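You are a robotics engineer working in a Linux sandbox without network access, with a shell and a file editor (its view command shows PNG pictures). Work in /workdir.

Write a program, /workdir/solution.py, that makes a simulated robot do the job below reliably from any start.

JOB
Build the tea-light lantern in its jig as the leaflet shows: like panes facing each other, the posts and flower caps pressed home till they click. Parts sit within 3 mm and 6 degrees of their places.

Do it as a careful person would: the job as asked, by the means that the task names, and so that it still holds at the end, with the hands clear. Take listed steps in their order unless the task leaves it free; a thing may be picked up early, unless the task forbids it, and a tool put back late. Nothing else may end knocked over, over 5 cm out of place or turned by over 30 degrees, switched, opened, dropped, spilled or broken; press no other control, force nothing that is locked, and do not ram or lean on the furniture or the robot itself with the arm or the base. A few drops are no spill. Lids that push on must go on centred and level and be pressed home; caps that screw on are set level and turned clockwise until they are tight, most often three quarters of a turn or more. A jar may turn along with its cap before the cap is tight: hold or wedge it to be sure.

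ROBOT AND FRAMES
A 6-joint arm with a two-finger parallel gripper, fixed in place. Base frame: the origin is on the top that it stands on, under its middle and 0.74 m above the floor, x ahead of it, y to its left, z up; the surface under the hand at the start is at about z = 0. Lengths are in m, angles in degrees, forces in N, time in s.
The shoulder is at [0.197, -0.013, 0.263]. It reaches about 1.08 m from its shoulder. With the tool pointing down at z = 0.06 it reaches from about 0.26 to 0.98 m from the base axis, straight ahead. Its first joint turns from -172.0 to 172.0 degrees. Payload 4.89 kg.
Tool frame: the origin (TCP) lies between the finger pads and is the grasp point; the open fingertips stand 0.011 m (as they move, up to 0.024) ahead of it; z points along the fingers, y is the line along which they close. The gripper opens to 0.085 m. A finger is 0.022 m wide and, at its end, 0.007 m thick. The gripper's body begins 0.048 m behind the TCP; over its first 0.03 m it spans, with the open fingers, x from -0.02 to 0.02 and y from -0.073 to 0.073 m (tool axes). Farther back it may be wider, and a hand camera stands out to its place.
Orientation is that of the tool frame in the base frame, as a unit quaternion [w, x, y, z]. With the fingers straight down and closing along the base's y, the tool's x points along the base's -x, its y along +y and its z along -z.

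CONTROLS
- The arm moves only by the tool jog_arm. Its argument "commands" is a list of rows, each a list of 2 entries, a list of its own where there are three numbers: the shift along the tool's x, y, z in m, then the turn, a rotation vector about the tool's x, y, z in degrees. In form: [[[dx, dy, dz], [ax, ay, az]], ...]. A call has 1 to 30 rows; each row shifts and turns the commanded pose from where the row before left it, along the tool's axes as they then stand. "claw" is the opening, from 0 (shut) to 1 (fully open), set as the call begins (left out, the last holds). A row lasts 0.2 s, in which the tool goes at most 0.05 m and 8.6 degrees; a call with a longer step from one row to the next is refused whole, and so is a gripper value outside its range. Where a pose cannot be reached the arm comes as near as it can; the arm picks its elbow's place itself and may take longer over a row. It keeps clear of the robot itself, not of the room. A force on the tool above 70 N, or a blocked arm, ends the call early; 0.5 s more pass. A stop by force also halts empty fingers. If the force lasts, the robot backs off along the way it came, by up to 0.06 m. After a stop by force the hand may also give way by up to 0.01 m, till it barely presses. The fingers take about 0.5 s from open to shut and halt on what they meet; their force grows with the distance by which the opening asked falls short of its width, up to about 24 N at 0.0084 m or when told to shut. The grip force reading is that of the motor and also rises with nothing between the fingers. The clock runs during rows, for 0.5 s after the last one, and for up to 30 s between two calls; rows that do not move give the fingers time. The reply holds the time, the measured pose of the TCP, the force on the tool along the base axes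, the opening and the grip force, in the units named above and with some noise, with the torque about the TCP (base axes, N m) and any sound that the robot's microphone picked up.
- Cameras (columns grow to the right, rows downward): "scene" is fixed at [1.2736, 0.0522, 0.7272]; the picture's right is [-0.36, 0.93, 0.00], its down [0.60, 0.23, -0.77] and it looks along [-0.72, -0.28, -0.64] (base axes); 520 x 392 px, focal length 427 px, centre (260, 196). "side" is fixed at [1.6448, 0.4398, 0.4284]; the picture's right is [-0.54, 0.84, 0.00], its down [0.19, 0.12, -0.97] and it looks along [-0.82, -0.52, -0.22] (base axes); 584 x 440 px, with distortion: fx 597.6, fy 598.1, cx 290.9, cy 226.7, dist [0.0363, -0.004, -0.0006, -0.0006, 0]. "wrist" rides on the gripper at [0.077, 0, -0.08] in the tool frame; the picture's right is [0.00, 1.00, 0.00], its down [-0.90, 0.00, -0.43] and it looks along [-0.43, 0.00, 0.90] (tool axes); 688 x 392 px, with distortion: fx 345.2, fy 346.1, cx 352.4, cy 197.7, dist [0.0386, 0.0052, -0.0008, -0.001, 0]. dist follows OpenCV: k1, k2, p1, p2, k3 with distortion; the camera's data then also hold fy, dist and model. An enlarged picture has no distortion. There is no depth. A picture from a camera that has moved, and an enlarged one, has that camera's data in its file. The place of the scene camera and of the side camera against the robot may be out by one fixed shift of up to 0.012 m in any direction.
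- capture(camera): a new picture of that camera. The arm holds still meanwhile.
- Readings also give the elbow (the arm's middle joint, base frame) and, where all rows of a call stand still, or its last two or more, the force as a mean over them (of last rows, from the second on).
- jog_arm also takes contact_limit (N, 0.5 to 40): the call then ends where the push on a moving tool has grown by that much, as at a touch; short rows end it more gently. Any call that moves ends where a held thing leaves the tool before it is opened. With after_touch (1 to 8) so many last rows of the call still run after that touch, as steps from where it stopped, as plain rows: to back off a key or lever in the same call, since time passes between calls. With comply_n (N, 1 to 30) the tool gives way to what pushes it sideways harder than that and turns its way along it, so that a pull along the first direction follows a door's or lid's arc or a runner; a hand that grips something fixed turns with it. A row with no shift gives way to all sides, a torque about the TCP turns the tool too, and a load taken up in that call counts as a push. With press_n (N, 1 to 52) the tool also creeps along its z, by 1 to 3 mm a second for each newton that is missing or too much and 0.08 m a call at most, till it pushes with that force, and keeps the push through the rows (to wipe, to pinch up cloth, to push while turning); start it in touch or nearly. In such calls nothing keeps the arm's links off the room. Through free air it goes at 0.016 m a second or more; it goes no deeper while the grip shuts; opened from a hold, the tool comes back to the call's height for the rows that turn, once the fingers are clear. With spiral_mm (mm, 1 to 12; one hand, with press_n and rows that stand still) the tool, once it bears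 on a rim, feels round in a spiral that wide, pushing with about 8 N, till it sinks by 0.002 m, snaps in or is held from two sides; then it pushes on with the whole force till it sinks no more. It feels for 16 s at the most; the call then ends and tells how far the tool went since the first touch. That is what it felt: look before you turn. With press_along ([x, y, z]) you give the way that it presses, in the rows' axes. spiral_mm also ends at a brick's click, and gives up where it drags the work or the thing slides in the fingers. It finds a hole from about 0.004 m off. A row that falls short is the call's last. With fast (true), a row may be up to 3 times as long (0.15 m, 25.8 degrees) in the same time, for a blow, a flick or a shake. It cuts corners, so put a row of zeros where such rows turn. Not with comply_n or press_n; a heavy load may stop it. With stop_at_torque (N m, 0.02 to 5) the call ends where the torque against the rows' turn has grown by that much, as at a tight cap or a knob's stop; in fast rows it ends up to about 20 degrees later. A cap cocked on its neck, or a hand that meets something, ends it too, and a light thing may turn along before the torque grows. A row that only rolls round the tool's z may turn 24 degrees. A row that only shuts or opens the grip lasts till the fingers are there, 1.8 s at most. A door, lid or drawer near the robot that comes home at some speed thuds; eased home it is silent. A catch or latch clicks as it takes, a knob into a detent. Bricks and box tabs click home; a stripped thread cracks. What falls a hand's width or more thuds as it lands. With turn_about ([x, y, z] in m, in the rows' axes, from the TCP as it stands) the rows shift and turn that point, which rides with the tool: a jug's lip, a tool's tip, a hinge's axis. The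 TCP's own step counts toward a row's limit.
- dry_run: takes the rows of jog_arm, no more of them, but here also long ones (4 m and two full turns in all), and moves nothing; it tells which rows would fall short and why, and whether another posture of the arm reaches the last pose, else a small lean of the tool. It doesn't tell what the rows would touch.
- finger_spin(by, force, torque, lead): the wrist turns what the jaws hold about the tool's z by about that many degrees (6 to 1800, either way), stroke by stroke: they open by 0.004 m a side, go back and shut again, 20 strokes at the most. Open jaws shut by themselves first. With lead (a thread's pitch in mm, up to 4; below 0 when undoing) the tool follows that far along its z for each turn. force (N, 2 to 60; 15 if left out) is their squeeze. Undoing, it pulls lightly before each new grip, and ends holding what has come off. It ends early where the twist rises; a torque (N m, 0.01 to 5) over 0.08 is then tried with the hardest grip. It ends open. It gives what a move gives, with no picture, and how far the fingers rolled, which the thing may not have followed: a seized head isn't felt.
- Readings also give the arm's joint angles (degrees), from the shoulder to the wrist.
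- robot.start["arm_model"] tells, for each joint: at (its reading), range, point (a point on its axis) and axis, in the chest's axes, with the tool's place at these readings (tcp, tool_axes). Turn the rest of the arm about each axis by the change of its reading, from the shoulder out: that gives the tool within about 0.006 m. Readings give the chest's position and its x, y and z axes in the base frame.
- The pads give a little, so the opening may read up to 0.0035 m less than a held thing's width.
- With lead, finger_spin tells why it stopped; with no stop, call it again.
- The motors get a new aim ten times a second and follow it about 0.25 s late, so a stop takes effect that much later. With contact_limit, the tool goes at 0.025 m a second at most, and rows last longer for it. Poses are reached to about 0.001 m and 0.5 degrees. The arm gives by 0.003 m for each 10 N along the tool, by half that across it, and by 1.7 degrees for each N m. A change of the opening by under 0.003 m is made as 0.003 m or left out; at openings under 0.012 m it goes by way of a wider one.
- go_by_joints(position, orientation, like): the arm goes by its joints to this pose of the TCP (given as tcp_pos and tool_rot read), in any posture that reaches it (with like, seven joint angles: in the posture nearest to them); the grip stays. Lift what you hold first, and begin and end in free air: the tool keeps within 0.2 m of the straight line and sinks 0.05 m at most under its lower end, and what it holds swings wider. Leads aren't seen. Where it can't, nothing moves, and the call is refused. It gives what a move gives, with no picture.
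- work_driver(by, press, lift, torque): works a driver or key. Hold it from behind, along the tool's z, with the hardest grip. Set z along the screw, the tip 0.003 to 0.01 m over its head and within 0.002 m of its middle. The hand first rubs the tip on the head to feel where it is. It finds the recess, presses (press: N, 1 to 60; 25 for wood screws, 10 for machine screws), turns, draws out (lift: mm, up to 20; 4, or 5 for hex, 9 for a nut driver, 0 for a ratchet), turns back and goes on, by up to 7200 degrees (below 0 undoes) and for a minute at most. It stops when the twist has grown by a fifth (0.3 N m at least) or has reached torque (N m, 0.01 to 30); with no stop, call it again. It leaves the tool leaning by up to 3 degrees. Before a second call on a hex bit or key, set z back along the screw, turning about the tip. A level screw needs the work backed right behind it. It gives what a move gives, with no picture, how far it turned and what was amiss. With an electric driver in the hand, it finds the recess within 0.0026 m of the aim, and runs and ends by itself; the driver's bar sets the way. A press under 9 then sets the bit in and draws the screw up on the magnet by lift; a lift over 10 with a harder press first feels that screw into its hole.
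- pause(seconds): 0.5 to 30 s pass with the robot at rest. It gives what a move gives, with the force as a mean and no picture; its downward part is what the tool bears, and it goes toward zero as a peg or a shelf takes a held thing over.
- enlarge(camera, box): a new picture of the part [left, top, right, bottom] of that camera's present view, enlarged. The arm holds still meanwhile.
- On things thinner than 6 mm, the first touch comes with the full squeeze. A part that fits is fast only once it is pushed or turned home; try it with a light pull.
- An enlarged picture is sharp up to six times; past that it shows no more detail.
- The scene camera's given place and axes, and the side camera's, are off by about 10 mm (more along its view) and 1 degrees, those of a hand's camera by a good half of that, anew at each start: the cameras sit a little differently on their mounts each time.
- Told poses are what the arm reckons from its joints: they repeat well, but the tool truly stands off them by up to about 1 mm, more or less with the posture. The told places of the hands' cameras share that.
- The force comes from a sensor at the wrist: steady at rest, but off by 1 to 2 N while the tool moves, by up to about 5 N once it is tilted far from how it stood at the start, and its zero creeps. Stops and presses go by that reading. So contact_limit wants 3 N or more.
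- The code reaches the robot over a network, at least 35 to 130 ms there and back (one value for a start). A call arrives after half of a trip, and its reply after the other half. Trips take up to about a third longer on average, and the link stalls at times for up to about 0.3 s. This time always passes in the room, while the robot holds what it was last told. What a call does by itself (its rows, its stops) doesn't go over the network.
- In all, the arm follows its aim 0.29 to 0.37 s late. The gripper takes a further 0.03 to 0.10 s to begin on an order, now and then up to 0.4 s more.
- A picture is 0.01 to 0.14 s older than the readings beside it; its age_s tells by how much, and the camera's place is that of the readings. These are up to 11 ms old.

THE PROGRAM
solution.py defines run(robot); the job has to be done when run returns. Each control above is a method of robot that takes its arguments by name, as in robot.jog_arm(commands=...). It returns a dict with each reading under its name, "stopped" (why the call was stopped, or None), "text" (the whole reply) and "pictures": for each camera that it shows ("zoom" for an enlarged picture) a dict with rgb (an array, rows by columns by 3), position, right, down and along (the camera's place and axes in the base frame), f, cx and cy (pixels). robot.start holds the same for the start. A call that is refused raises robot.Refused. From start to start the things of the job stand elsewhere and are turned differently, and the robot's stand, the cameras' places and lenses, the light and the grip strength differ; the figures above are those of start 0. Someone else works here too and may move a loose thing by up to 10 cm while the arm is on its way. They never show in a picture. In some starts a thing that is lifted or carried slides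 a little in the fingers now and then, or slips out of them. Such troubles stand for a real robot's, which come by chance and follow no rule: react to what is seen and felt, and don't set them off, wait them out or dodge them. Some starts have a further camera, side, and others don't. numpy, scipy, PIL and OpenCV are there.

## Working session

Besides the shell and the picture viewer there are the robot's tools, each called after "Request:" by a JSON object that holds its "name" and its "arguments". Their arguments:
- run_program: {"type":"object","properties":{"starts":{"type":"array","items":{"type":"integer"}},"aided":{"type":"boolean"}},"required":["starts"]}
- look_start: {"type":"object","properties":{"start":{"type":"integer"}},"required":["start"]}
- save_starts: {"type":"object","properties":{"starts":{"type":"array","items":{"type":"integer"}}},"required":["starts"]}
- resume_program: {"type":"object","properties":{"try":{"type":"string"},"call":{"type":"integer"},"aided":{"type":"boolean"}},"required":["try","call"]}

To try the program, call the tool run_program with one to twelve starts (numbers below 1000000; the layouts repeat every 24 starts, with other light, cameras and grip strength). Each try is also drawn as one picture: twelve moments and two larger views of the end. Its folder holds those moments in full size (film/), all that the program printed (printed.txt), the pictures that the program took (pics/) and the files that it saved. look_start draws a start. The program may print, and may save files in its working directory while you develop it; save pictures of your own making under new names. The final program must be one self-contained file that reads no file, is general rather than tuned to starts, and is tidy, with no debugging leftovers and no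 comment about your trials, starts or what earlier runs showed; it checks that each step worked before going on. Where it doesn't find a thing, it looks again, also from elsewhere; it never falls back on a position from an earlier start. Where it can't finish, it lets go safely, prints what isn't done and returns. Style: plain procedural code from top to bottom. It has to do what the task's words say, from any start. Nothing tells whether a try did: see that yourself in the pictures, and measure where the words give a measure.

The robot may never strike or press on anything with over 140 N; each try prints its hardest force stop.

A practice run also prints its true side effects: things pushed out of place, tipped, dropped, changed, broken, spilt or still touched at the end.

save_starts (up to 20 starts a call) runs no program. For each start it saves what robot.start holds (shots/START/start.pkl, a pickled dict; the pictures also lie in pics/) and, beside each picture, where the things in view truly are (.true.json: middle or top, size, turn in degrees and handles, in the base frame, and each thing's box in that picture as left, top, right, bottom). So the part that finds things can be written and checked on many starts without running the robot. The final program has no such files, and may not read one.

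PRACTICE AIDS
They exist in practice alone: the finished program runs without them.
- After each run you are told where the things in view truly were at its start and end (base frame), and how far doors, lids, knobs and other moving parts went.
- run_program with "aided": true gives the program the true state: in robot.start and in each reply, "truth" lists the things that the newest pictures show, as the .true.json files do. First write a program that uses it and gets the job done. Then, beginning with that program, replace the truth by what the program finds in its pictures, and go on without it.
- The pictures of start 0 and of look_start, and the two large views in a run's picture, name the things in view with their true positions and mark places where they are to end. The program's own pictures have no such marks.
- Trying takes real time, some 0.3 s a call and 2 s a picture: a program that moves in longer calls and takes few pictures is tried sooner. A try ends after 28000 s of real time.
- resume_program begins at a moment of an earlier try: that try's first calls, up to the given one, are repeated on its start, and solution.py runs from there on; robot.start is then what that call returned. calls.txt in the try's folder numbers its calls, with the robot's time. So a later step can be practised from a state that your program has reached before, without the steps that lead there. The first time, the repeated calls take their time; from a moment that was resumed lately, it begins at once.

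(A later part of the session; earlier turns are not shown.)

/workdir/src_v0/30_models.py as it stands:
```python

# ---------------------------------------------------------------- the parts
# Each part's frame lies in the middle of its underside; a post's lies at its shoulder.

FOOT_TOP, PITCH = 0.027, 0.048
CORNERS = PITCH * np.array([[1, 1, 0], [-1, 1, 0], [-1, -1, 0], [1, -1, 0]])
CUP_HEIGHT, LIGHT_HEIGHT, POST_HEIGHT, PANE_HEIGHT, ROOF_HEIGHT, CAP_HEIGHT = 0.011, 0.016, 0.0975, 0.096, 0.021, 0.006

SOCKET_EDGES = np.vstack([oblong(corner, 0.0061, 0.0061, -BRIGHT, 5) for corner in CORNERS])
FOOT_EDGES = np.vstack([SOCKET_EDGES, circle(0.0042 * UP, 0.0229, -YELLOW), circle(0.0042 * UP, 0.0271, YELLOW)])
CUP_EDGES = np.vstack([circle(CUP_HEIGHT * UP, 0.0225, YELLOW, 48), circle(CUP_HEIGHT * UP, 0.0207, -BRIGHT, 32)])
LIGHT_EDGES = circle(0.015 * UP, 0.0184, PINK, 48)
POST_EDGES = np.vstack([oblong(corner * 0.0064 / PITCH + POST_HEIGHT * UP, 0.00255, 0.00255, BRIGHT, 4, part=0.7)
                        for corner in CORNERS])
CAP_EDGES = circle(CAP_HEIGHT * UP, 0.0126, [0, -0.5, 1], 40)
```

```bash
cd /workdir && cat src/25_search.py src/30_models.py
```

```text
# ---------------------------------------------------------------- finding things by their colours
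# A colour is the mean and spread of log red/green, log blue/green and log brightness, each taken
# against the table's own. A look is a list of patches: the colours that some points may (or may not) show.

COLOURS = {"table": ((0.00, 0.00, 0.00), (0.10, 0.08, 0.35)), "dark": ((0.57, -0.22, -0.50), (0.10, 0.08, 0.28)),
           "wood": ((0.44, -0.29, 0.15), (0.07, 0.09, 0.25)), "post": ((0.58, -0.39, -0.15), (0.07, 0.09, 0.35)),
           "brass": ((0.56, -1.00, -0.35), (0.11, 0.28, 0.55)), "pink": ((0.66, 0.09, 0.27), (0.13, 0.07, 0.30)),
           "orange": ((0.82, -0.70, -0.05), (0.12, 0.20, 0.35)), "blue": ((-0.10, 0.45, -0.25), (0.16, 0.17, 0.40)),
           "white": ((0.31, 0.00, 0.35), (0.06, 0.06, 0.25)), "red": ((1.20, 0.10, -0.20), (0.30, 0.14, 0.45)),
           "gleam": ((0.30, -0.46, 0.36), (0.05, 0.16, 0.20)), "robot": ((0.26, 0.01, -0.80), (0.06, 0.06, 0.40))}


def colour_maps(view):
    """For each colour, how surely each pixel shows it. The panes' colours are spread, as they show edge-on."""
    if "maps" not in view:
        red, green, blue = np.moveaxis(np.log(cv2.GaussianBlur(view["rgb"].astype(np.float32), (0, 0), 0.6) + 10), 2, 0)
        shade = np.stack([red - green, blue - green, (red + green + blue) / 3], -1)
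        table = (shade[..., 0] < -0.12) & (np.abs(shade[..., 1]) < 0.18)
        shade -= np.median(shade[table], 0) if table.mean() > 0.02 else (-0.3, 0.0, 4.9)
        odds = {name: (1 + np.sum(((shade - mean) / spread) ** 2, -1) / 6) ** -4.5
                for name, (mean, spread) in COLOURS.items()}
        total = sum(odds.values()) + 0.003
        view["maps"] = {name: cv2.dilate(np.float32(odds[name] / total), np.ones((5, 5) if name in ("orange", "blue") else (1, 1)))
                        for name in odds}
    return view["maps"]


def likeness(view, look, poses):
    """How well a thing at each of these poses would match the view, from 0 to 1."""
    maps, camera = colour_maps(view), lens(view)
    score = np.ones(len(poses))
    for colours, points in look:
        alive = np.flatnonzero(score > 0.02)
        chance = np.minimum(1, sum(maps[name] for name in colours.split() if name != "not"))
        chance = np.pad(1 - chance if colours.startswith("not") else chance, 1, constant_values=0.2)
        pixels = np.rint(project(view, carry(poses[alive], points), camera))
        columns, rows = np.clip(pixels + 1, 0, np.array(chance.shape[::-1]) - 1).astype(int).T
        score[alive] *= chance[rows, columns].mean(0)
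    return np.where(score > 0.02, score, 0) ** (1 / len(look))


def visible(view, look, T):
    """The share of a look that is in the picture and not behind the robot."""
    pixels = project(view, carry(T, np.vstack([points for _, points in look])))
    columns, rows = np.rint(pixels[in_picture(view, pixels)]).astype(int).T
    return np.sum(colour_maps(view)["robot"][rows, columns] < 0.5) / len(pixels)


def search(view, look, period, near, radius, step=0.008):
    """The best match of a look on the table within a radius of a point: its pose and its likeness."""
    def scores(look, places):
        return likeness(view, look, pose(places * [1, 1, 0], places * UP))

    across = np.arange(-radius, radius + step / 2, step)
    spots = grid(across, across, [0])
    spots = spots[np.linalg.norm(spots, axis=1) <= radius] + [*near[:2], 0]
    spots = spots[scores([(look[0][0], look[0][1][:1])], spots) > 0.3]
    if not len(spots):
        return np.eye(4), 0.0
    places = copies(grid([0], [0], np.arange(0, period or 1, 10)), spots)
    rough = scores([(colours, points[::1 + len(points) // 12]) for colours, points in look], places)
    places = places[np.argsort(-rough)[:100]]
    for keep, shrink in ((12, 2), (4, 4), (2, 8), (1, 16)):
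        places = places[np.argsort(-scores(look, places))[:keep]]
        moves = grid([-1, 0, 1], [-1, 0, 1], [-1, 0, 1] if period else [0]) * [step, step, 10] / shrink
        places = copies(np.vstack([moves, 2 * moves]), places)
    fine = scores(look, places)
    x, y, yaw = places[fine >= fine.max() - 0.002].mean(0)
    return pose((x, y, 0), yaw * UP), fine.max()


def search_in_space(views, look, near, taken):
    """The best match of a look in several views, in any pose that has its z upward and keeps off the
    points that are taken: the pose and its likeness."""
    def scores(poses):
        free = np.all(np.linalg.norm(poses[:, None, :3, 3] - taken, axis=2) > 0.022, 1) & (poses[:, 2, 2] > -0.1) & (poses[:, 2, 3] > -0.003)
        return free * np.prod([likeness(view, look, poses) for view in views], 0) ** (1 / len(views))

    colours, points = look[0]
    across = np.arange(-0.24, 0.24, 0.006)
    spots = grid(near[0] + across, near[1] + across, np.arange(0.002, 0.16, 0.006))
    for view in views:
        spots = spots[likeness(view, [(colours, np.zeros((1, 3)))], pose(spots)) > 0.3] if len(spots) else spots
    if not len(spots):
        return np.eye(4), 0.0
    dice = np.random.default_rng(0)
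    poses = pose(dice.choice(spots, 20000), Rotation.random(20000, dice).as_rotvec(degrees=True)) @ pose(-points[0])
    poses = poses[np.argsort(-scores(poses))[:60]]
    for spread in np.geomspace(0.4, 0.02, 20):
        moves = dice.normal(size=(30, 6)) * spread * ([1000 * np.abs(points).max()] * 3 + [57] * 3) * np.linspace(0, 1, 30)[:, None]
        tries = poses[:, None] @ change(moves)
        poses = tries[np.arange(len(poses)), scores(tries.reshape(-1, 4, 4)).reshape(len(poses), -1).argmax(1)]
    final = scores(poses)
    return poses[final.argmax()], final.max()


def ring(radius, z, count=16):
    return circle(z * UP, radius, ANY, count)[:, :3]


def disc(radius, z):
    return np.vstack([z * UP, ring(radius / 2, z, 7), ring(radius, z)])


def outline(half_x, half_y, z):
    return oblong(z * UP, half_x, half_y, ANY, 11, part=1.0)[:, :3]


# ---------------------------------------------------------------- the parts
# A part's frame lies in the middle of its underside, a post's at its shoulder. The frames of the
# foot, the stands and the leaflet lie on the table, the leaflet's under its lower edge.

FOOT_TOP, PITCH, POST_HEIGHT, PEG_TIP = 0.027, 0.048, 0.098, 0.107
CORNERS = PITCH * np.array([[1, 1, 0], [-1, 1, 0], [-1, -1, 0], [1, -1, 0]])
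SHEET = pose(turn=(63.2, 0, 0))

RING_EDGES = np.vstack([circle(0.0312 * UP, 0.0229, -YELLOW), circle(0.0312 * UP, 0.0271, YELLOW)])
SOCKET_EDGES = oblong(FOOT_TOP * UP, 0.0061, 0.0061, -BRIGHT, 5)
CUP_EDGES = np.vstack([circle(0.011 * UP, 0.0225, YELLOW, 48), circle(0.011 * UP, 0.0207, -BRIGHT, 32)])
LIGHT_EDGES = circle(0.016 * UP, 0.0183, PINK, 48)
CAP_EDGES = circle(0.0065 * UP, 0.01255, (0, -0.5, 1), 40)
RIB_EDGES = all_round(np.vstack([edge((0.009, 0.0045, POST_HEIGHT), (0.009, 0.0085, POST_HEIGHT), (1, 0, 0), ANY, 3),
                                 edge((0.004, 0.0045, POST_HEIGHT), (0.004, 0.0085, POST_HEIGHT), (-1, 0, 0), BRIGHT, 4)]))
POST_EDGES = np.vstack([RIB_EDGES, all_round(np.vstack([
    edge((0.009, 0.009, 0.003), (0.009, 0.009, 0.09), (0, 1, 0), ANY, 8, (1, 0, 0)),
    edge((0.009, 0.0022, 0.003), (0.009, 0.0022, 0.088), (0, -1, 0), BRIGHT, 6, (1, 0, 0)),
    edge((0.009, 0.0022, 0.094), (0.009, 0.004, POST_HEIGHT), (0, -1, 0), BRIGHT, 4, (1, 0, 0)),
    edge((0.009, 0.0066, 0), (0.009, 0.0082, 0), -UP, ANY, 8, (1, 0, 0))]))])
ROOF_EDGES = np.vstack([oblong(0.012 * UP, 0.066, 0.066, ANY, 10, SIDE_HIDDEN), oblong(0 * UP, 0.066, 0.066, ANY, 10, SIDE_SEEN),
                        oblong(0.012 * UP, 0.036, 0.036, ANY, 10, SIDE_SEEN), oblong(0 * UP, 0.036, 0.036, ANY, 10, SIDE_HIDDEN)]
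                       + [circle(corner + 0.0195 * UP, 0.0128, BRIGHT, 20) for corner in CORNERS])

# size: half length, half width, bottom and top.  turn: after how many degrees it fits again.
# width: between the pads.  sides: where along its y it may be held.  low: the fingertips' height on it.
# inset: how far up the pads its middle lies.  lift: what clears its neighbours.
# entry: how high over its seat it begins to go in.  short: how far over its seat it may be let go.
# play: how far off its seat it may look at the end.  press: the height of its top, if it has to click.
# waiting, held, seated: how far it may be off in each state, along (mm) and about its own axes.
PARTS = {
    "cup": dict(edges=CUP_EDGES, size=(0.0225, 0.0225, 0, 0.011), turn=15, width=0.045, sides=[0], low=0.002, inset=0.005,
                lift=0.04, entry=0.0042, short=0.003, play=0.0015, press=None,
                waiting=(8, 8, 0, 0, 0, 0), held=(2, 1, 6, 5, 15, 0), seated=(8, 8, 0, 0, 0, 0)),
    "tea light": dict(edges=LIGHT_EDGES, size=(0.019, 0.019, 0, 0.016), turn=15, width=0.038, sides=[0], low=0.005, inset=0.005,
                      lift=0.04, entry=0.009, short=0.007, play=0.0028, press=None,
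                      waiting=(8, 8, 0, 0, 0, 0), held=(2, 1, 6, 5, 15, 0), seated=(8, 8, 0, 0, 0, 0)),
    "post": dict(edges=POST_EDGES, size=(0.009, 0.009, -0.012, PEG_TIP), turn=90, width=0.018, sides=[0], low=0.061, inset=0.02,
                 lift=0.13, entry=0.012, short=0.004, play=0.002, press=PEG_TIP,
                 waiting=(6, 6, 0, 0, 0, 5), held=(0.5, 0.9, 10, 0.4, 7, 1), seated=(8, 8, 0, 0, 0, 0)),
    "pane": dict(size=(0.0425, 0.0015, 0, 0.096), turn=180, width=0.003, sides=[0], low=0.072, inset=0.014,
                 lift=0.11, entry=PEG_TIP, short=0.012, play=0.002, press=None,
                 waiting=(6, 6, 0, 2.5, 0, 5), held=(0.5, 0.5, 10, 0.3, 3.5, 0.5), seated=(0, 8, 0, 0, 0, 0)),
    "roof frame": dict(edges=ROOF_EDGES, size=(0.066, 0.066, 0, 0.012), turn=90, width=0.03, sides=[-0.051, 0.051], low=0.002,
                       inset=0.005, lift=0.04, entry=0.009, short=0.004, play=0.0018, press=None,
                       waiting=(6, 6, 0, 0, 0, 4), held=(2, 1, 6, 5, 3, 0.5), seated=(8, 8, 0, 0, 0, 0)),
    "cap": dict(edges=CAP_EDGES, size=(0.016, 0.016, 0, 0.006), turn=15, width=0.031, sides=[0], low=-0.005, inset=0.005,
                lift=0.03, entry=0.005, short=0.008, play=0.002, press=0.006,
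                waiting=(6, 6, 0, 0, 0, 0), held=(0.3, 0.5, 8, 15, 5, 0), seated=(8, 8, 0, 0, 0, 0))}

# The stands' half length, half width and height, and the places of the parts in them.
STANDS = {"post": (0.11, 0.03, 0.020), "pane": (0.115, 0.052, 0.026), "cap": (0.105, 0.03, 0.016)}
SLOTS = {"post": grid(0.055 * np.arange(-1.5, 2), [0], [0.020]), "pane": grid([-0.0575, 0.0575], [-0.0285, 0.0285], [0.006]),
         "cap": grid(0.052 * np.arange(-1.5, 2), [0], [0.023])}

# The jig is screwed to a table in a corner. From the jig, facing the leaflet: the wall behind, the
# wall to the right, and the strip at the back where odds and ends stand, as boxes.
SURROUNDINGS = [((0, 1.45, 0), (3, 1, -1, 3)), ((1.78, 0, 0), (1, 3, -1, 3)), ((0, 0.4, 0), (0.8, 0.07, 0, 0.2))]


def pane_edges(colour):
    """The edges of a pane seen end on: when it stands in a slot, and when it is held."""
    sides = all_round(np.vstack([edge((0, 0.0015, 0.096), (0.04, 0.0015, 0.096), (0, 1, 0), colour, 7),
                                 edge((0.0425, 0.0015, 0.025), (0.0425, 0.0015, 0.094), (0, 1, 0), colour, 8, (1, 0, 0))]), 180)
    *top, bottom = (edge((-0.0425, -0.0006, z), (-0.0425, 0.0006, z), (-1, 0, 0), shade, 10, (facing, 0, 0))
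                    for z, shade, facing in ((0.096, ANY, -1), (0.096, colour, 1), (0, colour, -1)))
    return dict(edges=np.vstack([sides, *top, placed(spin(180), np.vstack(top))]), held_edges=np.vstack([sides, *top, bottom]))


def step(kind, seat, **details):
    return dict(PARTS[kind], kind=kind, seat=seat, **details)


# The leaflet's steps, with each part's seat in the foot's frame.
STEPS = ([step("cup", pose(FOOT_TOP * UP)), step("tea light", pose((FOOT_TOP + 0.002) * UP))]
         + [step("post", pose(corner + FOOT_TOP * UP)) for corner in CORNERS]
         + [step("pane", spin(yaw) @ pose((0, PITCH, FOOT_TOP)), colour=name, **pane_edges(colour))
            for name, colour, yaws in (("orange", ORANGE, (0, 180)), ("blue", BLUE, (90, 270))) for yaw in yaws]
         + [step("roof frame", pose((FOOT_TOP + POST_HEIGHT) * UP))]
         + [step("cap", pose(corner + (FOOT_TOP + POST_HEIGHT + 0.016) * UP)) for corner in CORNERS])


def look_of(name):
    """The look of a thing or of its stand, and after how many degrees it looks the same again."""
    if name == "foot":
        return [("dark", np.vstack([disc(0.014, FOOT_TOP), outline(0.035, 0.035, FOOT_TOP)])),
                ("dark", outline(0.062, 0.062, FOOT_TOP)), ("wood", outline(0.087, 0.087, 0.009)),
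                ("table", outline(0.106, 0.106, 0.004))], 90
    if name == "leaflet":
        return [("white", carry(SHEET, grid([0, -0.2, -0.1, 0.1, 0.2], [0.004, 0.01], [0]))),
                ("white", carry(SHEET, grid(np.linspace(-0.2, 0.2, 9), np.linspace(0.01, 0.29, 7), [0]))),
                ("white", carry(SHEET, grid([-0.204, 0.204], np.linspace(0.01, 0.29, 9), [0]))),
                ("table wood", grid(np.linspace(-0.2, 0.2, 11), [-0.012], [0])),
                ("table", grid([-0.225, 0.225], [0, 0.02], [0]))], 360
    if name == "cup":
        return [("brass gleam", disc(0.019, 0.008)), ("table wood", ring(0.029, 0.006))], 0
    if name == "tea light":
        return [("pink", disc(0.0155, 0.016)), ("table wood", ring(0.028, 0.010))], 0
    if name == "roof frame":
        return [("table", np.vstack([0.012 * UP, outline(0.027, 0.027, 0.008)])), ("dark", outline(0.04, 0.04, 0.012)),
                ("dark", outline(0.063, 0.063, 0.012)), ("wood post", copies(disc(0.009, 0.021), CORNERS)),
                ("table", outline(0.075, 0.075, 0.006))], 90
    half_x, half_y, top = STANDS[name]
    colours, points = {"post": ("post dark", grid([-0.005, 0.005], [-0.005, 0.005], [0.035, 0.065, 0.09])),
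                       "pane": ("orange blue", grid([-0.038, 0.038], [0], [0.03, 0.05, 0.07, 0.09])),
                       "cap": ("white red pink", disc(0.009, 0.006))}[name]
    return [("wood " + colours, np.vstack([top * UP, outline(half_x - 0.012, half_y - 0.012, top)])),
            (colours, copies(points, waiting[name])), ("wood orange blue", outline(half_x - 0.004, half_y - 0.004, top)),
            ("table orange blue", outline(half_x + 0.010, half_y + 0.010, top / 2))], 360


def edges_of(name):
    """The edges of a loose thing or of its stand."""
    if name not in STANDS:
        return PARTS[name]["edges"]
    half_x, half_y, top = STANDS[name]
    return np.vstack([oblong(top * UP, half_x, half_y, WARM, 12, SIDE_HIDDEN), oblong(0 * UP, half_x, half_y, WARM, 12, SIDE_SEEN)])


def lantern_edges():
    """The edges that show the foot's pose at the present stage."""
    kinds = [part["kind"] for part in built]
    if "roof frame" in kinds:
        return placed(built[kinds.index("roof frame")]["seat"], ROOF_EDGES)
    return np.vstack([RING_EDGES] + [placed(pose(corner + FOOT_TOP * UP), RIB_EDGES) if k < kinds.count("post")
                                     else placed(pose(corner), SOCKET_EDGES) for k, corner in enumerate(CORNERS)])
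```

```bash
cd /workdir && cat src/40_plan.py src/50_look.py
```

```text
# ---------------------------------------------------------------- choosing poses and ways

def posture(T):
    """For a tool pose: the first and last joints, the stretch from shoulder to wrist, and the arm's links as balls."""
    wrist = T[:3, 3] - TOOL_LENGTH * T[:3, 2]
    x, y, _ = wrist - AXIS
    swing = np.arctan2(y, x) - np.arcsin(min(1.0, SIDE_OFFSET / np.hypot(x, y)))
    out, left = np.array([np.cos(swing), np.sin(swing), 0]), np.array([-np.sin(swing), np.cos(swing), 0])
    link = np.cross(T[:3, 2], left)
    link /= np.linalg.norm(link)
    knuckle = wrist - WRIST_LINK * link
    ahead, above = (knuckle - AXIS) @ out, knuckle[2] - SHOULDER_Z
    stretch = np.hypot(ahead, above) * np.sign(ahead)
    roll = np.arctan2(np.cross(link, -T[:3, 0]) @ T[:3, 2], -link @ T[:3, 0])
    bend = np.arccos(np.clip((stretch ** 2 + UPPER_ARM ** 2 - FOREARM ** 2) / (2 * stretch * UPPER_ARM), -1, 1))
    rise = np.arctan2(above, ahead) + bend
    elbow = AXIS + SHOULDER_Z * UP + UPPER_ARM * (np.cos(rise) * out + np.sin(rise) * UP)
    links = np.vstack([wrist, knuckle, np.linspace(knuckle - SIDE_OFFSET * left, elbow, 9), elbow + 0.15 * left])
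    return np.degrees(swing), np.degrees(roll), stretch, np.c_[links, [0.06] * 11 + [0.08]]


def hand_balls(opening, load=None):
    """Fingers, gripper, camera and any load (a part and its pose) as balls in the tool frame: x, y, z, radius."""
    finger = [(0.007, 0.0035, 0.004, 0.004), (0.007, 0.004, 0.012, 0.004), (0.005, 0.006, 0.021, 0.006),
              (0.005, 0.007, 0.032, 0.007), (0.004, 0.016, 0.052, 0.015)]
    balls = [(x * sx, (opening / 2 + y) * sy, fingertip(opening) - back, radius)
             for x, y, back, radius in finger for sx in (-1, 1) for sy in (-1, 1)]
    balls += [(0, (0.04 + opening / 6) * sy, -0.06, 0.022) for sy in (-1, 1)]
    balls += [(0, 0, -back, 0.042) for back in (0.09, 0.13, 0.17)] + [(0.078, 0, -0.093, 0.03)]
    if load:
        half_x, half_y, bottom, top = load[0]["size"]
        corners = carry(load[1], grid(np.linspace(-half_x, half_x, 5), np.linspace(-half_y, half_y, 5), [bottom, top]))
        balls += np.c_[corners, np.zeros(len(corners))].tolist()
    return np.array(balls)


def obstacles(but=None):
    """What stands on the table as boxes (inverse poses, half sizes), leaving out a part at this pose."""
    boxes = [(np.eye(4), (3, 3, -1, 0))] + [(pose(middle), size) for middle, size in BODY]
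    if "foot" in known and "leaflet" in known:
        table = max((known["foot"] @ spin(yaw) for yaw in range(0, 360, 90)), key=lambda T: (inverse(T) @ known["leaflet"])[1, 3])
        boxes += [(table @ pose(middle), size) for middle, size in SURROUNDINGS]
    parts = [(part["kind"], known["foot"] @ part["seat"]) for part in built]
    for name, T in known.items():
        if name == "foot":
            boxes += [(T, (0.095, 0.095, 0, 0.009)), (T, (0.08, 0.08, 0, FOOT_TOP))]
        elif name == "leaflet":
            boxes += [(T @ SHEET @ pose((0, 0.15, 0)), (0.225, 0.16, -0.02, 0.008)), (T @ pose((0, 0.14, 0)), (0.22, 0.06, 0, 0.14))]
        else:
            parts += [(name, T @ pose(slot)) for slot in waiting[name]]
            if name in STANDS:
                boxes.append((T, (*STANDS[name][:2], 0, STANDS[name][2])))
    boxes += [(T, PARTS[kind]["size"]) for kind, T in parts if but is None or gap(T, but) > 0.001]
    return (np.array([inverse(T @ pose((low + high) / 2 * UP)) for T, (_, _, low, high) in boxes]),
            np.array([(x, y, (high - low) / 2) for _, (x, y, low, high) in boxes]))


def room(T, balls, boxes):
    """The distance from each box to the hand and the arm at a tool pose."""
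    balls = np.vstack([np.c_[carry(T, balls[:, :3]), balls[:, 3]], posture(T)[3]])
    frames, halves = boxes
    local = balls[:, :3] @ frames[:, :3, :3].transpose(0, 2, 1) + frames[:, None, :3, 3]
    outside = np.abs(local) - halves[:, None]
    return (np.linalg.norm(np.maximum(outside, 0), axis=2) + np.minimum(outside.max(2), 0) - balls[:, 3]).min(1)


def strain(T):
    """What a tool pose costs for being near the arm's limits; infinite if it is out of reach."""
    swing, roll, stretch, _ = posture(T)
    ahead = (T[:3, 3] - AXIS) @ spin(swing)[:3, 0]
    if not (0.17 < stretch < 0.808 and ahead > 0.16 and abs(roll) < 172 and abs(swing) < 125):
        return np.inf
    return max(0, stretch - 0.77, 0.22 - stretch) * 50 + max(0, abs(roll) - 150) / 40


def cost(T, balls, boxes):
    """What a tool pose costs for strain, for crowding, and for the wrist's turn from where it is now."""
    total = strain(T)
    if total < np.inf:
        distances = room(T, balls, boxes)
        total += np.inf if distances.min() < 0.0005 else 4 * np.sum(np.maximum(0, 1 - distances / 0.02) ** 2)
    return total + abs(posture(T)[1] - posture(now["aim"])[1]) / 400


def easiest(choices):
    """The choice (cost, ...) that costs least, without its cost."""
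    best = min(choices, key=lambda choice: choice[0], default=[np.inf])
    if best[0] == np.inf:
        raise Trouble("the hand has no room or reach for it")
    return best[1:]


def within_reach(T):
    """The pose, drawn in or pushed out until the arm reaches it."""
    out = (T[:3, 3] - AXIS) * [1, 1, 0]
    for _ in range(20):
        stretch = posture(T)[2]
        if 0.17 < stretch < 0.808:
            break
        T = shifted(T, out / np.linalg.norm(out) * (0.01 if stretch < 0.5 else -0.01))
    return T


def arc(A, B, bulge):
    """A way round the base that keeps the last joint inside its range, and swings out by the bulge."""
    def terms(T):
        x, y, z = T[:3, 3] - AXIS
        heading = np.degrees(np.arctan2(-T[0, 1], T[1, 1]))
        swing, roll, _, _ = posture(T)
        rest = turn_of(inverse(hand((0, 0, 0), heading)) @ T)
        return np.array([np.arctan2(y, x), np.hypot(x, y), z, swing - roll + wrap(heading - swing + roll), *rest])

    def between(k):
        bearing, radius, z, heading, *rest = a + (b - a) * k
        radius += bulge * np.sin(np.pi * k)
        return hand(AXIS + [radius * np.cos(bearing), radius * np.sin(bearing), z], heading) @ pose(turn=rest)

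    a, b = terms(A), terms(B)
    length = np.linalg.norm((b - a)[:3] * [max(a[1], b[1]), 1, 1]) + 2 * bulge
    count = int(max(1, np.ceil(length / 0.04), np.ceil(np.linalg.norm((b - a)[3:]) / 8)))
    return [within_reach(between(k)) for k in np.arange(1, count + 1) / count]


def way_to(goal, balls):
    """The lowest way to a pose that keeps well clear of everything, or else the least crowded one.
    Longer ways pass above all the parts."""
    ends, boxes, crowded = (now["aim"], goal), obstacles(), []
    at_ends = [room(T, balls, boxes) for T in ends]
    far = np.hypot(*(goal - ends[0])[:2, 3]) > 0.12
    for height, bulge in grid(np.arange(0.17 if far else 0.05, 0.5, 0.04), [0, 0.08]):
        A, B = (within_reach(raised(T, max(0, height - (carry(T, balls[:, :3])[:, 2] - balls[:, 3]).min()))) for T in ends)
        way = line(ends[0], A) + arc(A, B, bulge) + line(B, goal)
        way = [T for before, T in zip([ends[0]] + way, way) if not np.allclose(before, T, atol=1e-5)]
        free = np.array([room(T, balls, boxes) for T in way + [goal]])
        wish = [np.minimum(*(there + 0.2 * gap(T, end) for end, there in zip(ends, at_ends))) for T in way + [goal]]
        lack = (np.minimum(wish, 0.025) - free).max()
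        if lack < 0.003:
            return way
        if np.all(free > np.minimum(0.01, np.minimum(*at_ends)) - 0.003):
            crowded.append((lack, way))
    return easiest(crowded)[0]


def travel(goal, opening=None):
    """Go to a pose through free air and come to rest there."""
    balls = hand_balls(max(now["width"], opening or 0), now["load"])
    if move(*way_to(goal, balls), rest=4, opening=opening) or gap(goal, now["at"]) > 0.012:
        raise Trouble("the arm did not get where it was sent")


# ---------------------------------------------------------------- looking for things

def wanted():
    return ["leaflet"] + [kind for kind in PARTS if len(waiting[kind])]


def guess(name):
    """Take a thing's rough place from a new picture of the scene camera."""
    if "scene" not in now:
        now["scene"] = view_of(now["robot"].capture(camera="scene")["pictures"]["scene"])
    region = ((0.45, 0), 0.9) if name == "foot" else (known["foot"][:2, 3], 0.32 if name == "leaflet" else 0.64)
    T, score = search(now["scene"], *look_of(name), *region)
    if score > 0.5:
        known[name] = T
    return score > 0.5


def viewpoint(target, distance, heading, tilt=0.0):
    T = hand((0, 0, 0), heading, tilt)
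    return shifted(T, target - carry(T, LENS_AT + distance * LENS_AXES[:, 2]))


def look_at(name, target, distance):
    """Look down on a point for a thing, and note the other things that show well. Tells if it was found."""
    balls, boxes = hand_balls(FULL_OPENING), obstacles()
    poses = [(viewpoint(target, distance, heading, tilt), tilt) for heading in range(0, 360, 20) for tilt in (-20, -10, 0, 15, 30)]
    travel(*easiest((cost(T, balls, boxes) + abs(tilt + 10) / 40, T) for T, tilt in poses), FULL_OPENING)
    view = snap()
    now.pop("scene", None)
    for other in dict.fromkeys([name] + wanted()):
        look, period = look_of(other)
        if other != name and other in known and visible(view, look, known[other]) < 0.9:
            continue
        T, score = search(view, look, period, *((known[other][:2, 3], 0.14) if other in known else (target, 0.5)))
        if score > (0.6 if other == name else 0.68) and visible(view, look, T) > (0.75 if other == name else 0.9):
            known[other], seen_in[other] = T, view
            if other in PARTS:
                known[other] = fit([view], edges_of(other), T, (10, 10, 0, 0, 0, 6 * bool(period)))[0]
    return seen_in.get(name) is view


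def locate(name):
    """Find a thing with the wrist camera: where it is believed to be, else where the scene camera
    shows it, else from places all over the table."""
    distance, centre = (0.55, (0, 0.06, 0.12)) if name == "leaflet" else (0.38, (0, 0, 0.03))
    for _ in range(2):
        if name in known or guess(name):
            if look_at(name, carry(known[name], centre), distance):
                return
            del known[name]
    for radius, bearing in grid([0.5, 0.8], [0, -35, -70, 35]):
        if look_at(name, radius * spin(bearing)[:3, 0], 0.5) and look_at(name, carry(known[name], centre), distance):
            return
        known.pop(name, None)
    raise Trouble(f"the {name} was not found")


def calibrate():
    """Find the foot's exact pose, and how the wrist camera sits on its mount, from views all round."""
    foot, views = known["foot"], []
    out = np.degrees(np.arctan2(foot[1, 3], foot[0, 3]))
    for heading, aside, distance in ((90, 0, 0.28), (90, 0, 0.17), (0, -0.1, 0.27), (0, 0.1, 0.27), (0, 0, 0.17), (-90, 0, 0.17), (-90, 0, 0.28)):
        T = viewpoint(carry(foot, FOOT_TOP * UP) + aside * spin(out)[:3, 1], distance, out + heading)
        if cost(T, hand_balls(FULL_OPENING), obstacles()) < 3:
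            travel(T)
            views.append(snap(carry(foot, CORNERS + FOOT_TOP * UP), 0.025))
    foot, share, mount = fit(views, lantern_edges(), foot, (35, 35, 0, 0, 0, 5) + (20, 20, 20, 5, 5, 5))
    if share < 0.5:
        raise Trouble("the foot could not be measured")
    known["foot"], now["mount"] = foot, mount


def survey():
    """Find everything, so that the hand can keep clear of it."""
    off_the_mast = pose(AXIS) @ spin(max(0, -95 - posture(now["at"])[0])) @ pose(-AXIS) @ now["at"]
    move(*arc(now["at"], raised(off_the_mast, max(0, 0.34 - now["at"][2, 3])), 0))
    if guess("foot"):
        for name in wanted():
            guess(name)
    locate("foot")
    calibrate()
    seen_in.clear()
    for name in wanted():
        if name not in seen_in:
            locate(name)
```

```bash
cd /workdir && cat src/60_job.py src/dev.py x_drop.py
```

```text
# ---------------------------------------------------------------- the steps

def grip_on(part, side, tilt):
    """The tool's pose in a part's frame; a tilted finger holds a flat part with its lower corner."""
    corner = np.clip(tilt / 3000, -0.006, 0.006) * (part["inset"] < 0.01)
    T = hand((0, side, 0), 0, tilt) @ pose((-corner, 0, part["inset"] - fingertip(part["width"])))
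    return raised(T, part["low"] - carry(T, grid([-0.011, 0.011], [0], [fingertip(part["width"])]))[:, 2].min())


def opening_for(part):
    return part["width"] + 0.014


def hover_for(part):
    """How far over a grip the fingertips clear the part."""
    return part["size"][3] - part["low"] + 0.025


def ways_in(part, held):
    """Each way round that a held part can be set in: its cost, and the seat turned that way."""
    balls, boxes = hand_balls(opening_for(part)), obstacles()
    turned = [part["seat"] @ spin(yaw) for yaw in range(0, 360, part["turn"])]
    return [(cost(raised(known["foot"] @ T @ inverse(held), part["short"]), balls, boxes), T) for T in turned]


def colour_at(slot):
    T = known["pane"] @ pose(slot)
    pixels = project(seen_in["pane"], carry(T, grid(np.linspace(-0.04, 0.04, 9), [0], [0.093])))
    columns, rows = np.rint(pixels[in_picture(seen_in["pane"], pixels)]).astype(int).T
    return max(("orange", "blue"), key=lambda colour: colour_maps(seen_in["pane"])[colour][rows, columns].sum())


def choose_grip(part):
    """The easiest of the waiting parts: its number, its pose turned for the grip, and the grip."""
    kind, balls = part["kind"], hand_balls(opening_for(part))
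    places = [(number, known[kind] @ pose(slot)) for number, slot in enumerate(waiting[kind])
              if kind != "pane" or colour_at(slot) == part["colour"]]
    choices = []
    for tilt in (0, -10, 10, -20, 20, -30, 30, -40, 40):
        if choices and min(choice[0] for choice in choices) < abs(tilt) / 8:
            break
        for side in part["sides"]:
            grip = grip_on(part, side, tilt)
            later = min(choice[0] for choice in ways_in(part, inverse(grip))) / 4 + abs(tilt) / 8
            for number, place in places:
                boxes = obstacles(but=place)
                for T in (place @ spin(yaw) for yaw in range(0, 360, part["turn"])):
                    choices.append((later + cost(T @ grip, balls, boxes) + strain(raised(T @ grip, part["lift"])), number, T, grip))
    return easiest(choices)


def pick(part):
    """Find a waiting part, measure it, grip it and lift it clear."""
    kind = part["kind"]
    locate(kind)
    number, place, grip = choose_grip(part)
    travel(raised(place @ grip, hover_for(part)), opening_for(part))
    found, share = measure(part["edges"], place, part["waiting"])
    if share < 0.35:
        raise Trouble(f"the {kind} is not where it was seen")
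    grasp = pose((*found[:2, 3], place[2, 3]), np.degrees(np.arctan2(found[1, 0], found[0, 0])) * UP) @ grip
    now["aim"] = now["at"]
    move(raised(grasp, hover_for(part) - 0.015))
    if move(grasp, step=0.005, contact_limit=5):
        raise Trouble(f"the fingers met something on their way to the {kind}")
    move(rest=1, opening=0)
    if abs(now["width"] - part["width"]) > min(0.004, part["width"] / 2):
        raise Trouble(f"the fingers did not close on the {kind}")
    now["load"], now["source"] = (part, inverse(grip)), grasp
    move(raised(grasp, 0.025), step=0.01)
    move(raised(grasp, part["lift"]), step=0.03)
    return number


def measure_load():
    """Measure how the part sits in the fingers, where it may have slid or swung. A round part rights
    itself on its seat, so only its place counts."""
    part, held = now["load"]
    pivot = pose(carry(inverse(held), (fingertip(part["width"]) - part["inset"]) * UP))
    believed = now["at"] @ held @ pivot
    found, share = measure(placed(inverse(pivot), part.get("held_edges", part["edges"])), believed, part["held"])
    if part["turn"] < 90:
        found[:3, :3] = believed[:3, :3]
    if share > 0.3:
        now["load"] = part, inverse(now["at"]) @ found @ inverse(pivot)


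def measure_lantern():
    """Follow the foot through the play that it has in its jig."""
    foot, share = measure(lantern_edges(), known["foot"], (2, 2, 0, 0, 0, 1))
    if share > 0.3 and gap(foot, known["foot"]) < 0.003:
        known["foot"] = foot


def set_in(part):
    """Bring the held part over its seat and lower it in, feeling for the way if it lands on an edge."""
    seat, = easiest(ways_in(*now["load"]))

    def tool_at(height):
        return raised(known["foot"] @ seat @ inverse(now["load"][1]), height)

    def height():
        return (inverse(known["foot"] @ seat) @ now["at"] @ now["load"][1])[2, 3]

    for _ in range(3):
        travel(tool_at(part["entry"] + 0.032))
        measure_load()
        measure_lantern()
        now["aim"] = now["at"]
        move(tool_at(part["entry"] + 0.008), rest=3)
        now["aim"] = now["at"]
        move(tool_at(part["entry"] + 0.003), tool_at(-0.002), step=0.005, contact_limit=5)
        feel = {}
        while part["kind"] != "pane" and height() > part["short"]:
            before = height()
            move(rest=4, press_n=8, press_along=(-now["at"][2, :3]).tolist(), **feel)
            if before - height() < 0.0015 and feel:
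                break
            feel = {"spiral_mm": 3} if before - height() < 0.0015 else {}
        if height() < part["short"]:
            now["load"] = None
            move(rest=1, opening=opening_for(part))
            move(raised(now["at"], hover_for(part)), rest=4)
            return seat
        move(raised(now["at"], part["entry"] + 0.02 - height()), step=0.01)
    raise Trouble(f"the {part['kind']} would not go in")


def check(part, seat):
    """See that a part sits on its seat; one that is yet to click stands a little proud."""
    place = raised(known["foot"] @ seat, 0.001 if part["press"] else 0)
    found, share = measure(part["edges"], place, part["seated"])
    if share < 0.25 or gap(found, place) > part["play"]:
        raise Trouble(f"the {part['kind']} does not sit right")


def press_home(part):
    """Press on a part with the shut fingers until it clicks."""
    place = known["foot"] @ part["seat"]
    top = carry(place, (part["press"] + fingertip(0)) * UP)
    balls, boxes = hand_balls(0), obstacles(but=place)
    heading = np.degrees(np.arctan2(-now["at"][0, 1], now["at"][1, 1]))
    T, = easiest((cost(T, balls, boxes), T) for T in (hand(top, heading + turn) for turn in range(0, 360, 30)))
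    move(raised(T, 0.02), raised(T, 0.01), opening=0, rest=3)
    now["aim"] = now["at"]
    if move(raised(T, 0.005), raised(T, -0.004), step=0.004, contact_limit=4):
        for force in (20, 28, 36):
            move(rest=3, press_n=force)
            if now["clicked"]:
                break
    move(raised(now["at"], 0.04))
    if not now["clicked"]:
        raise Trouble(f"the {part['kind']} did not click home")


def back_off():
    """Open the empty fingers a little and rise clear."""
    move(rest=1, opening=now["width"] + 0.012)
    move(within_reach(raised(now["at"], np.clip(0.2 - now["at"][2, 3], 0.02, 0.07))))


def install(part):
    kind = part["kind"]
    for attempts_left in range(2, -1, -1):
        try:
            number = pick(part)
            rest, waiting[kind] = waiting[kind], np.delete(waiting[kind], number, 0)
            now["clicked"] = False
            try:
                turned = set_in(part)
            except Trouble:
                waiting[kind] = rest
                raise
            break
        except Trouble as trouble:
            print(f"{kind}: {trouble}")
            if not attempts_left or now["load"]:
                raise
            back_off()
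    built.append(part)
    check(part, turned)
    if part["press"]:
        press_home(part)


def run(robot):
    for table in (now, known, seen_in, waiting, built):
        table.clear()
    now.update(robot=robot, load=None, mount=np.eye(4))
    read(robot.start)
    now["aim"] = now["at"]
    waiting.update({kind: SLOTS.get(kind, np.zeros((1, 3))) for kind in PARTS})
    try:
        survey()
        for part in STEPS:
            install(part)
        print("The lantern is built.")
    except Trouble as trouble:
        print(f"Stopped: {trouble}.")
    back_off()


# ================= dev only
import pickle, time as _time, traceback
LOG=[]; _T0=_time.process_time()
def ps(T): return f"{(T[:3,3]*1000).round(1).tolist()} {turn_of(T).round(1).tolist()}"
_read=read
def read(reply):
    now['reply']=reply
    if reply.get('heard') or (reply['stopped'] and 'changed by' not in reply['stopped']): say('  !',reply.get('heard'),(reply['stopped'] or '')[:60],reply['tcp_pos'])
    if 'left the tool' in str(reply['stopped']) or reply.get('heard') not in (None,'snap'):
        now['robot'].pause(seconds=1); say('  DROP from',(now['source'][:3,3]*1000).round().tolist() if 'source' in now else '')
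        for cam in ('wrist','scene'):
            r=now['robot'].capture(camera=cam); LOG.append(dict(tag='drop '+cam,c=view_of(r['pictures'][cam],now['at'] if cam=='wrist' else None),mount=now['mount'],at=now['at'],load=now['load'],known=dict(known),waiting=dict(waiting),built=list(built),truth=r.get('truth'),t=reply['time_s']))
            say('   ',[(t['centre'],t['tilt']) for t in r.get('truth') or [] if now['kind'].split()[0] in t['name']])
    k=[k for k in reply if 'reach' in k]
    if k: say('  !',k)
    return _read(reply)
def say(*a): LOG.append(dict(tag='say',text=' '.join(map(str,a)))); OUT.append(f"{now.get('reply',{}).get('time_s',0):5.0f} "+' '.join(map(str,a)))
OUT=[]
import sys as _sys
def caller(k=2):
    f=_sys._getframe(k); o=[]
    while f and len(o)<2:
        if f.f_code.co_name not in('measure','snap','<genexpr>','<lambda>'): o.append(f.f_code.co_name)
        f=f.f_back
    return o[0]
_snap=snap
def snap(around=None,margin=.008):
    v=_snap(around,margin); LOG.append(dict(tag=caller()+' '+now.get('kind',''),c=dict(v),mount=now['mount'],at=now['at'],load=now['load'],known=dict(known),waiting=dict(waiting),built=list(built),truth=now['reply'].get('truth'),t=now['reply']['time_s'])); return v
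_measure=measure
def measure(model,T,free,*a,**k):
    F,s,*rest=_measure(model,T,free,*a,**k); LOG[-1].update(model=model,T=T,free=free,found=F,share=s); n=sum('c' in e for e in LOG)-1; tr=''
    if caller()=='pick' and LOG[-1]['truth']: tr=versus(F)
    say(f'  #{n}',caller(),ps(inverse(T)@F),f'{s:.2f}',tr); return (F,s,*rest)
def nearest(T):
    sz=PARTS[now['kind']]['size']; c=(sz[2]+sz[3])/2*UP if now['kind']!='roof frame' else .0105*UP
    L=[t for t in now['reply'].get('truth') or [] if now['kind'].split()[0] in t['name'] and 'stand' not in t['name'] and 'rack' not in t['name']]
    return (min(L,key=lambda t:np.linalg.norm(t['centre']-carry(T,c))) if L else None),c
def versus(T):
    t,c=nearest(T)
    return f"| true-est {((carry(inverse(T),t['centre'])-c)*1000).round(1).tolist()} t{t['tilt']}" if t else ''
_measure_load=measure_load
def measure_load():
    _measure_load(); OUT[-1]+=versus(now['at']@now['load'][1])
_search=search
def search(view,look,period,near,radius,**k):
    T,s=_search(view,look,period,near,radius,**k); fl=_sys._getframe(1).f_locals; name=fl.get('other',fl.get('name')); now.setdefault('sr',[]).append(f"{name[:4]} {s:.2f}"+(f" d{gap(T,known[name])*1000:.0f}" if name in known else '')); return T,s
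_look_at=look_at
def look_at(*a,**k):
    if now.get('sr'): say('  guess',', '.join(now.pop('sr')))
    v=_look_at(*a,**k); say(f"  #{sum('c' in e for e in LOG)-1} look",', '.join(now.pop('sr',[]))); return v
_move=move
def move(*p,**k):
    r=_move(*p,**k)
    if ('contact_limit' in k or 'press_n' in k) and caller()!='pick' or r:
        h=''
        if now['load'] and 'seat' in now: d=inverse(known['foot']@now['seat'])@now['at']@now['load'][1]; h=(d[:3,3]*1000).round(1).tolist()
        say('  ',caller(),'spiral' if 'spiral_mm' in k else k.get('press_n','touch'),r,h,round(now['at'][2,3]*1000,1),now['reply']['ft_force'])
    return r
_choose=choose_grip
def choose_grip(*a):
    n,T,g=_choose(*a); G=T@g; p=posture(G); say('  grip',n,(T[:2,3]*1000).round(),'tilt',round(np.degrees(np.arcsin(g[0,2]))),'roll',round(p[1]),'stretch',round(p[2],3),'room',(np.sort(room(G,hand_balls(opening_for(a[0])),obstacles(but=T)))[:3]*1000).round()); return n,T,g
_install=install
def install(part):
    now['kind']=part['kind']; now['seat']=part['seat']; say(part['kind'],part.get('colour','')); return _install(part)
_calibrate=calibrate
def calibrate():
    _calibrate(); say('calibrated',ps(known['foot']),ps(now['mount']))
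_print=print
def print(*a): say('>>',*a); _print(*a)
_run=run
def run(robot):
    try: _run(robot)
    except Exception: _print(traceback.format_exc()[-900:]); say(traceback.format_exc())
    finally:
        pickle.dump([e for e in LOG if 'c' in e],open('log.pkl','wb')); open('out.txt','w').write('\n'.join(OUT)+f'\ncpu {_time.process_time()-_T0:.0f}\n')

def run2(robot):
    for table in (now, known, seen_in, waiting, built): table.clear()
    now.update(robot=robot, load=None, mount=np.eye(4)); read(robot.start); now["aim"] = now["at"]
    waiting.update({kind: SLOTS.get(kind, np.zeros((1, 3))) for kind in PARTS})
    survey(); rng=np.random.default_rng(int(abs(robot.start['tcp_pos'][0])*1e4))
    for k in (11,2,6,0,1,10,12,3,8,13,4,7,14,5,9):
        part=dict(STEPS[k]); kind=now['kind']=part['kind']; now['seat']=part['seat']; h=rng.uniform(.07,.14); part['lift']=h-.03
        try:
            n=pick(part)
        except Trouble as t:
            say('XX',kind,t); back_off(); continue
        place=now['source']@now['load'][1]; now['load']=None; tilt=np.degrees(np.arccos(-now['at'][2,2]))
        move(within_reach(raised(now['at'],.06)),step=.03,opening=part['width']+.004); waiting[kind]=np.delete(waiting[kind],n,0)
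        robot.pause(seconds=1)
        balls, boxes = hand_balls(FULL_OPENING), obstacles()
        poses = [(viewpoint(place[:3,3], .4, heading, t), t) for heading in range(0, 360, 20) for t in (-20, -10, 0, 15, 30)]
        travel(*easiest((cost(T, balls, boxes) + abs(t + 10) / 40, T) for T, t in poses), FULL_OPENING); snap()
        LOG[-1]['truth']=robot.capture(camera='wrist').get('truth'); LOG[-1]['tag']='dropped '+kind; LOG[-1]['place']=place
        L=[t for t in LOG[-1]['truth'] if kind.split()[0] in t['name'] and 'stand' not in t['name']]
        others=[known[kind]@pose(s) for s in waiting[kind]]
        L=[t for t in L if all(np.hypot(*(t['centre'][:2]-o[:2,3]))>.006 for o in others) and all(np.linalg.norm(np.subtract(t['centre'],c))>.003 for c in now.get('old',[]))]
        now.setdefault('old',[]).extend(t['centre'] for t in L)
        say('XX',kind,f"#{sum('c' in e for e in LOG)-1} h{h*1000:.0f} t{tilt:.0f}",[(round(np.hypot(*(t['centre'][:2]-place[:2,3]))*1000),t['centre'][2],t['tilt']) for t in L])
_run=run2
```

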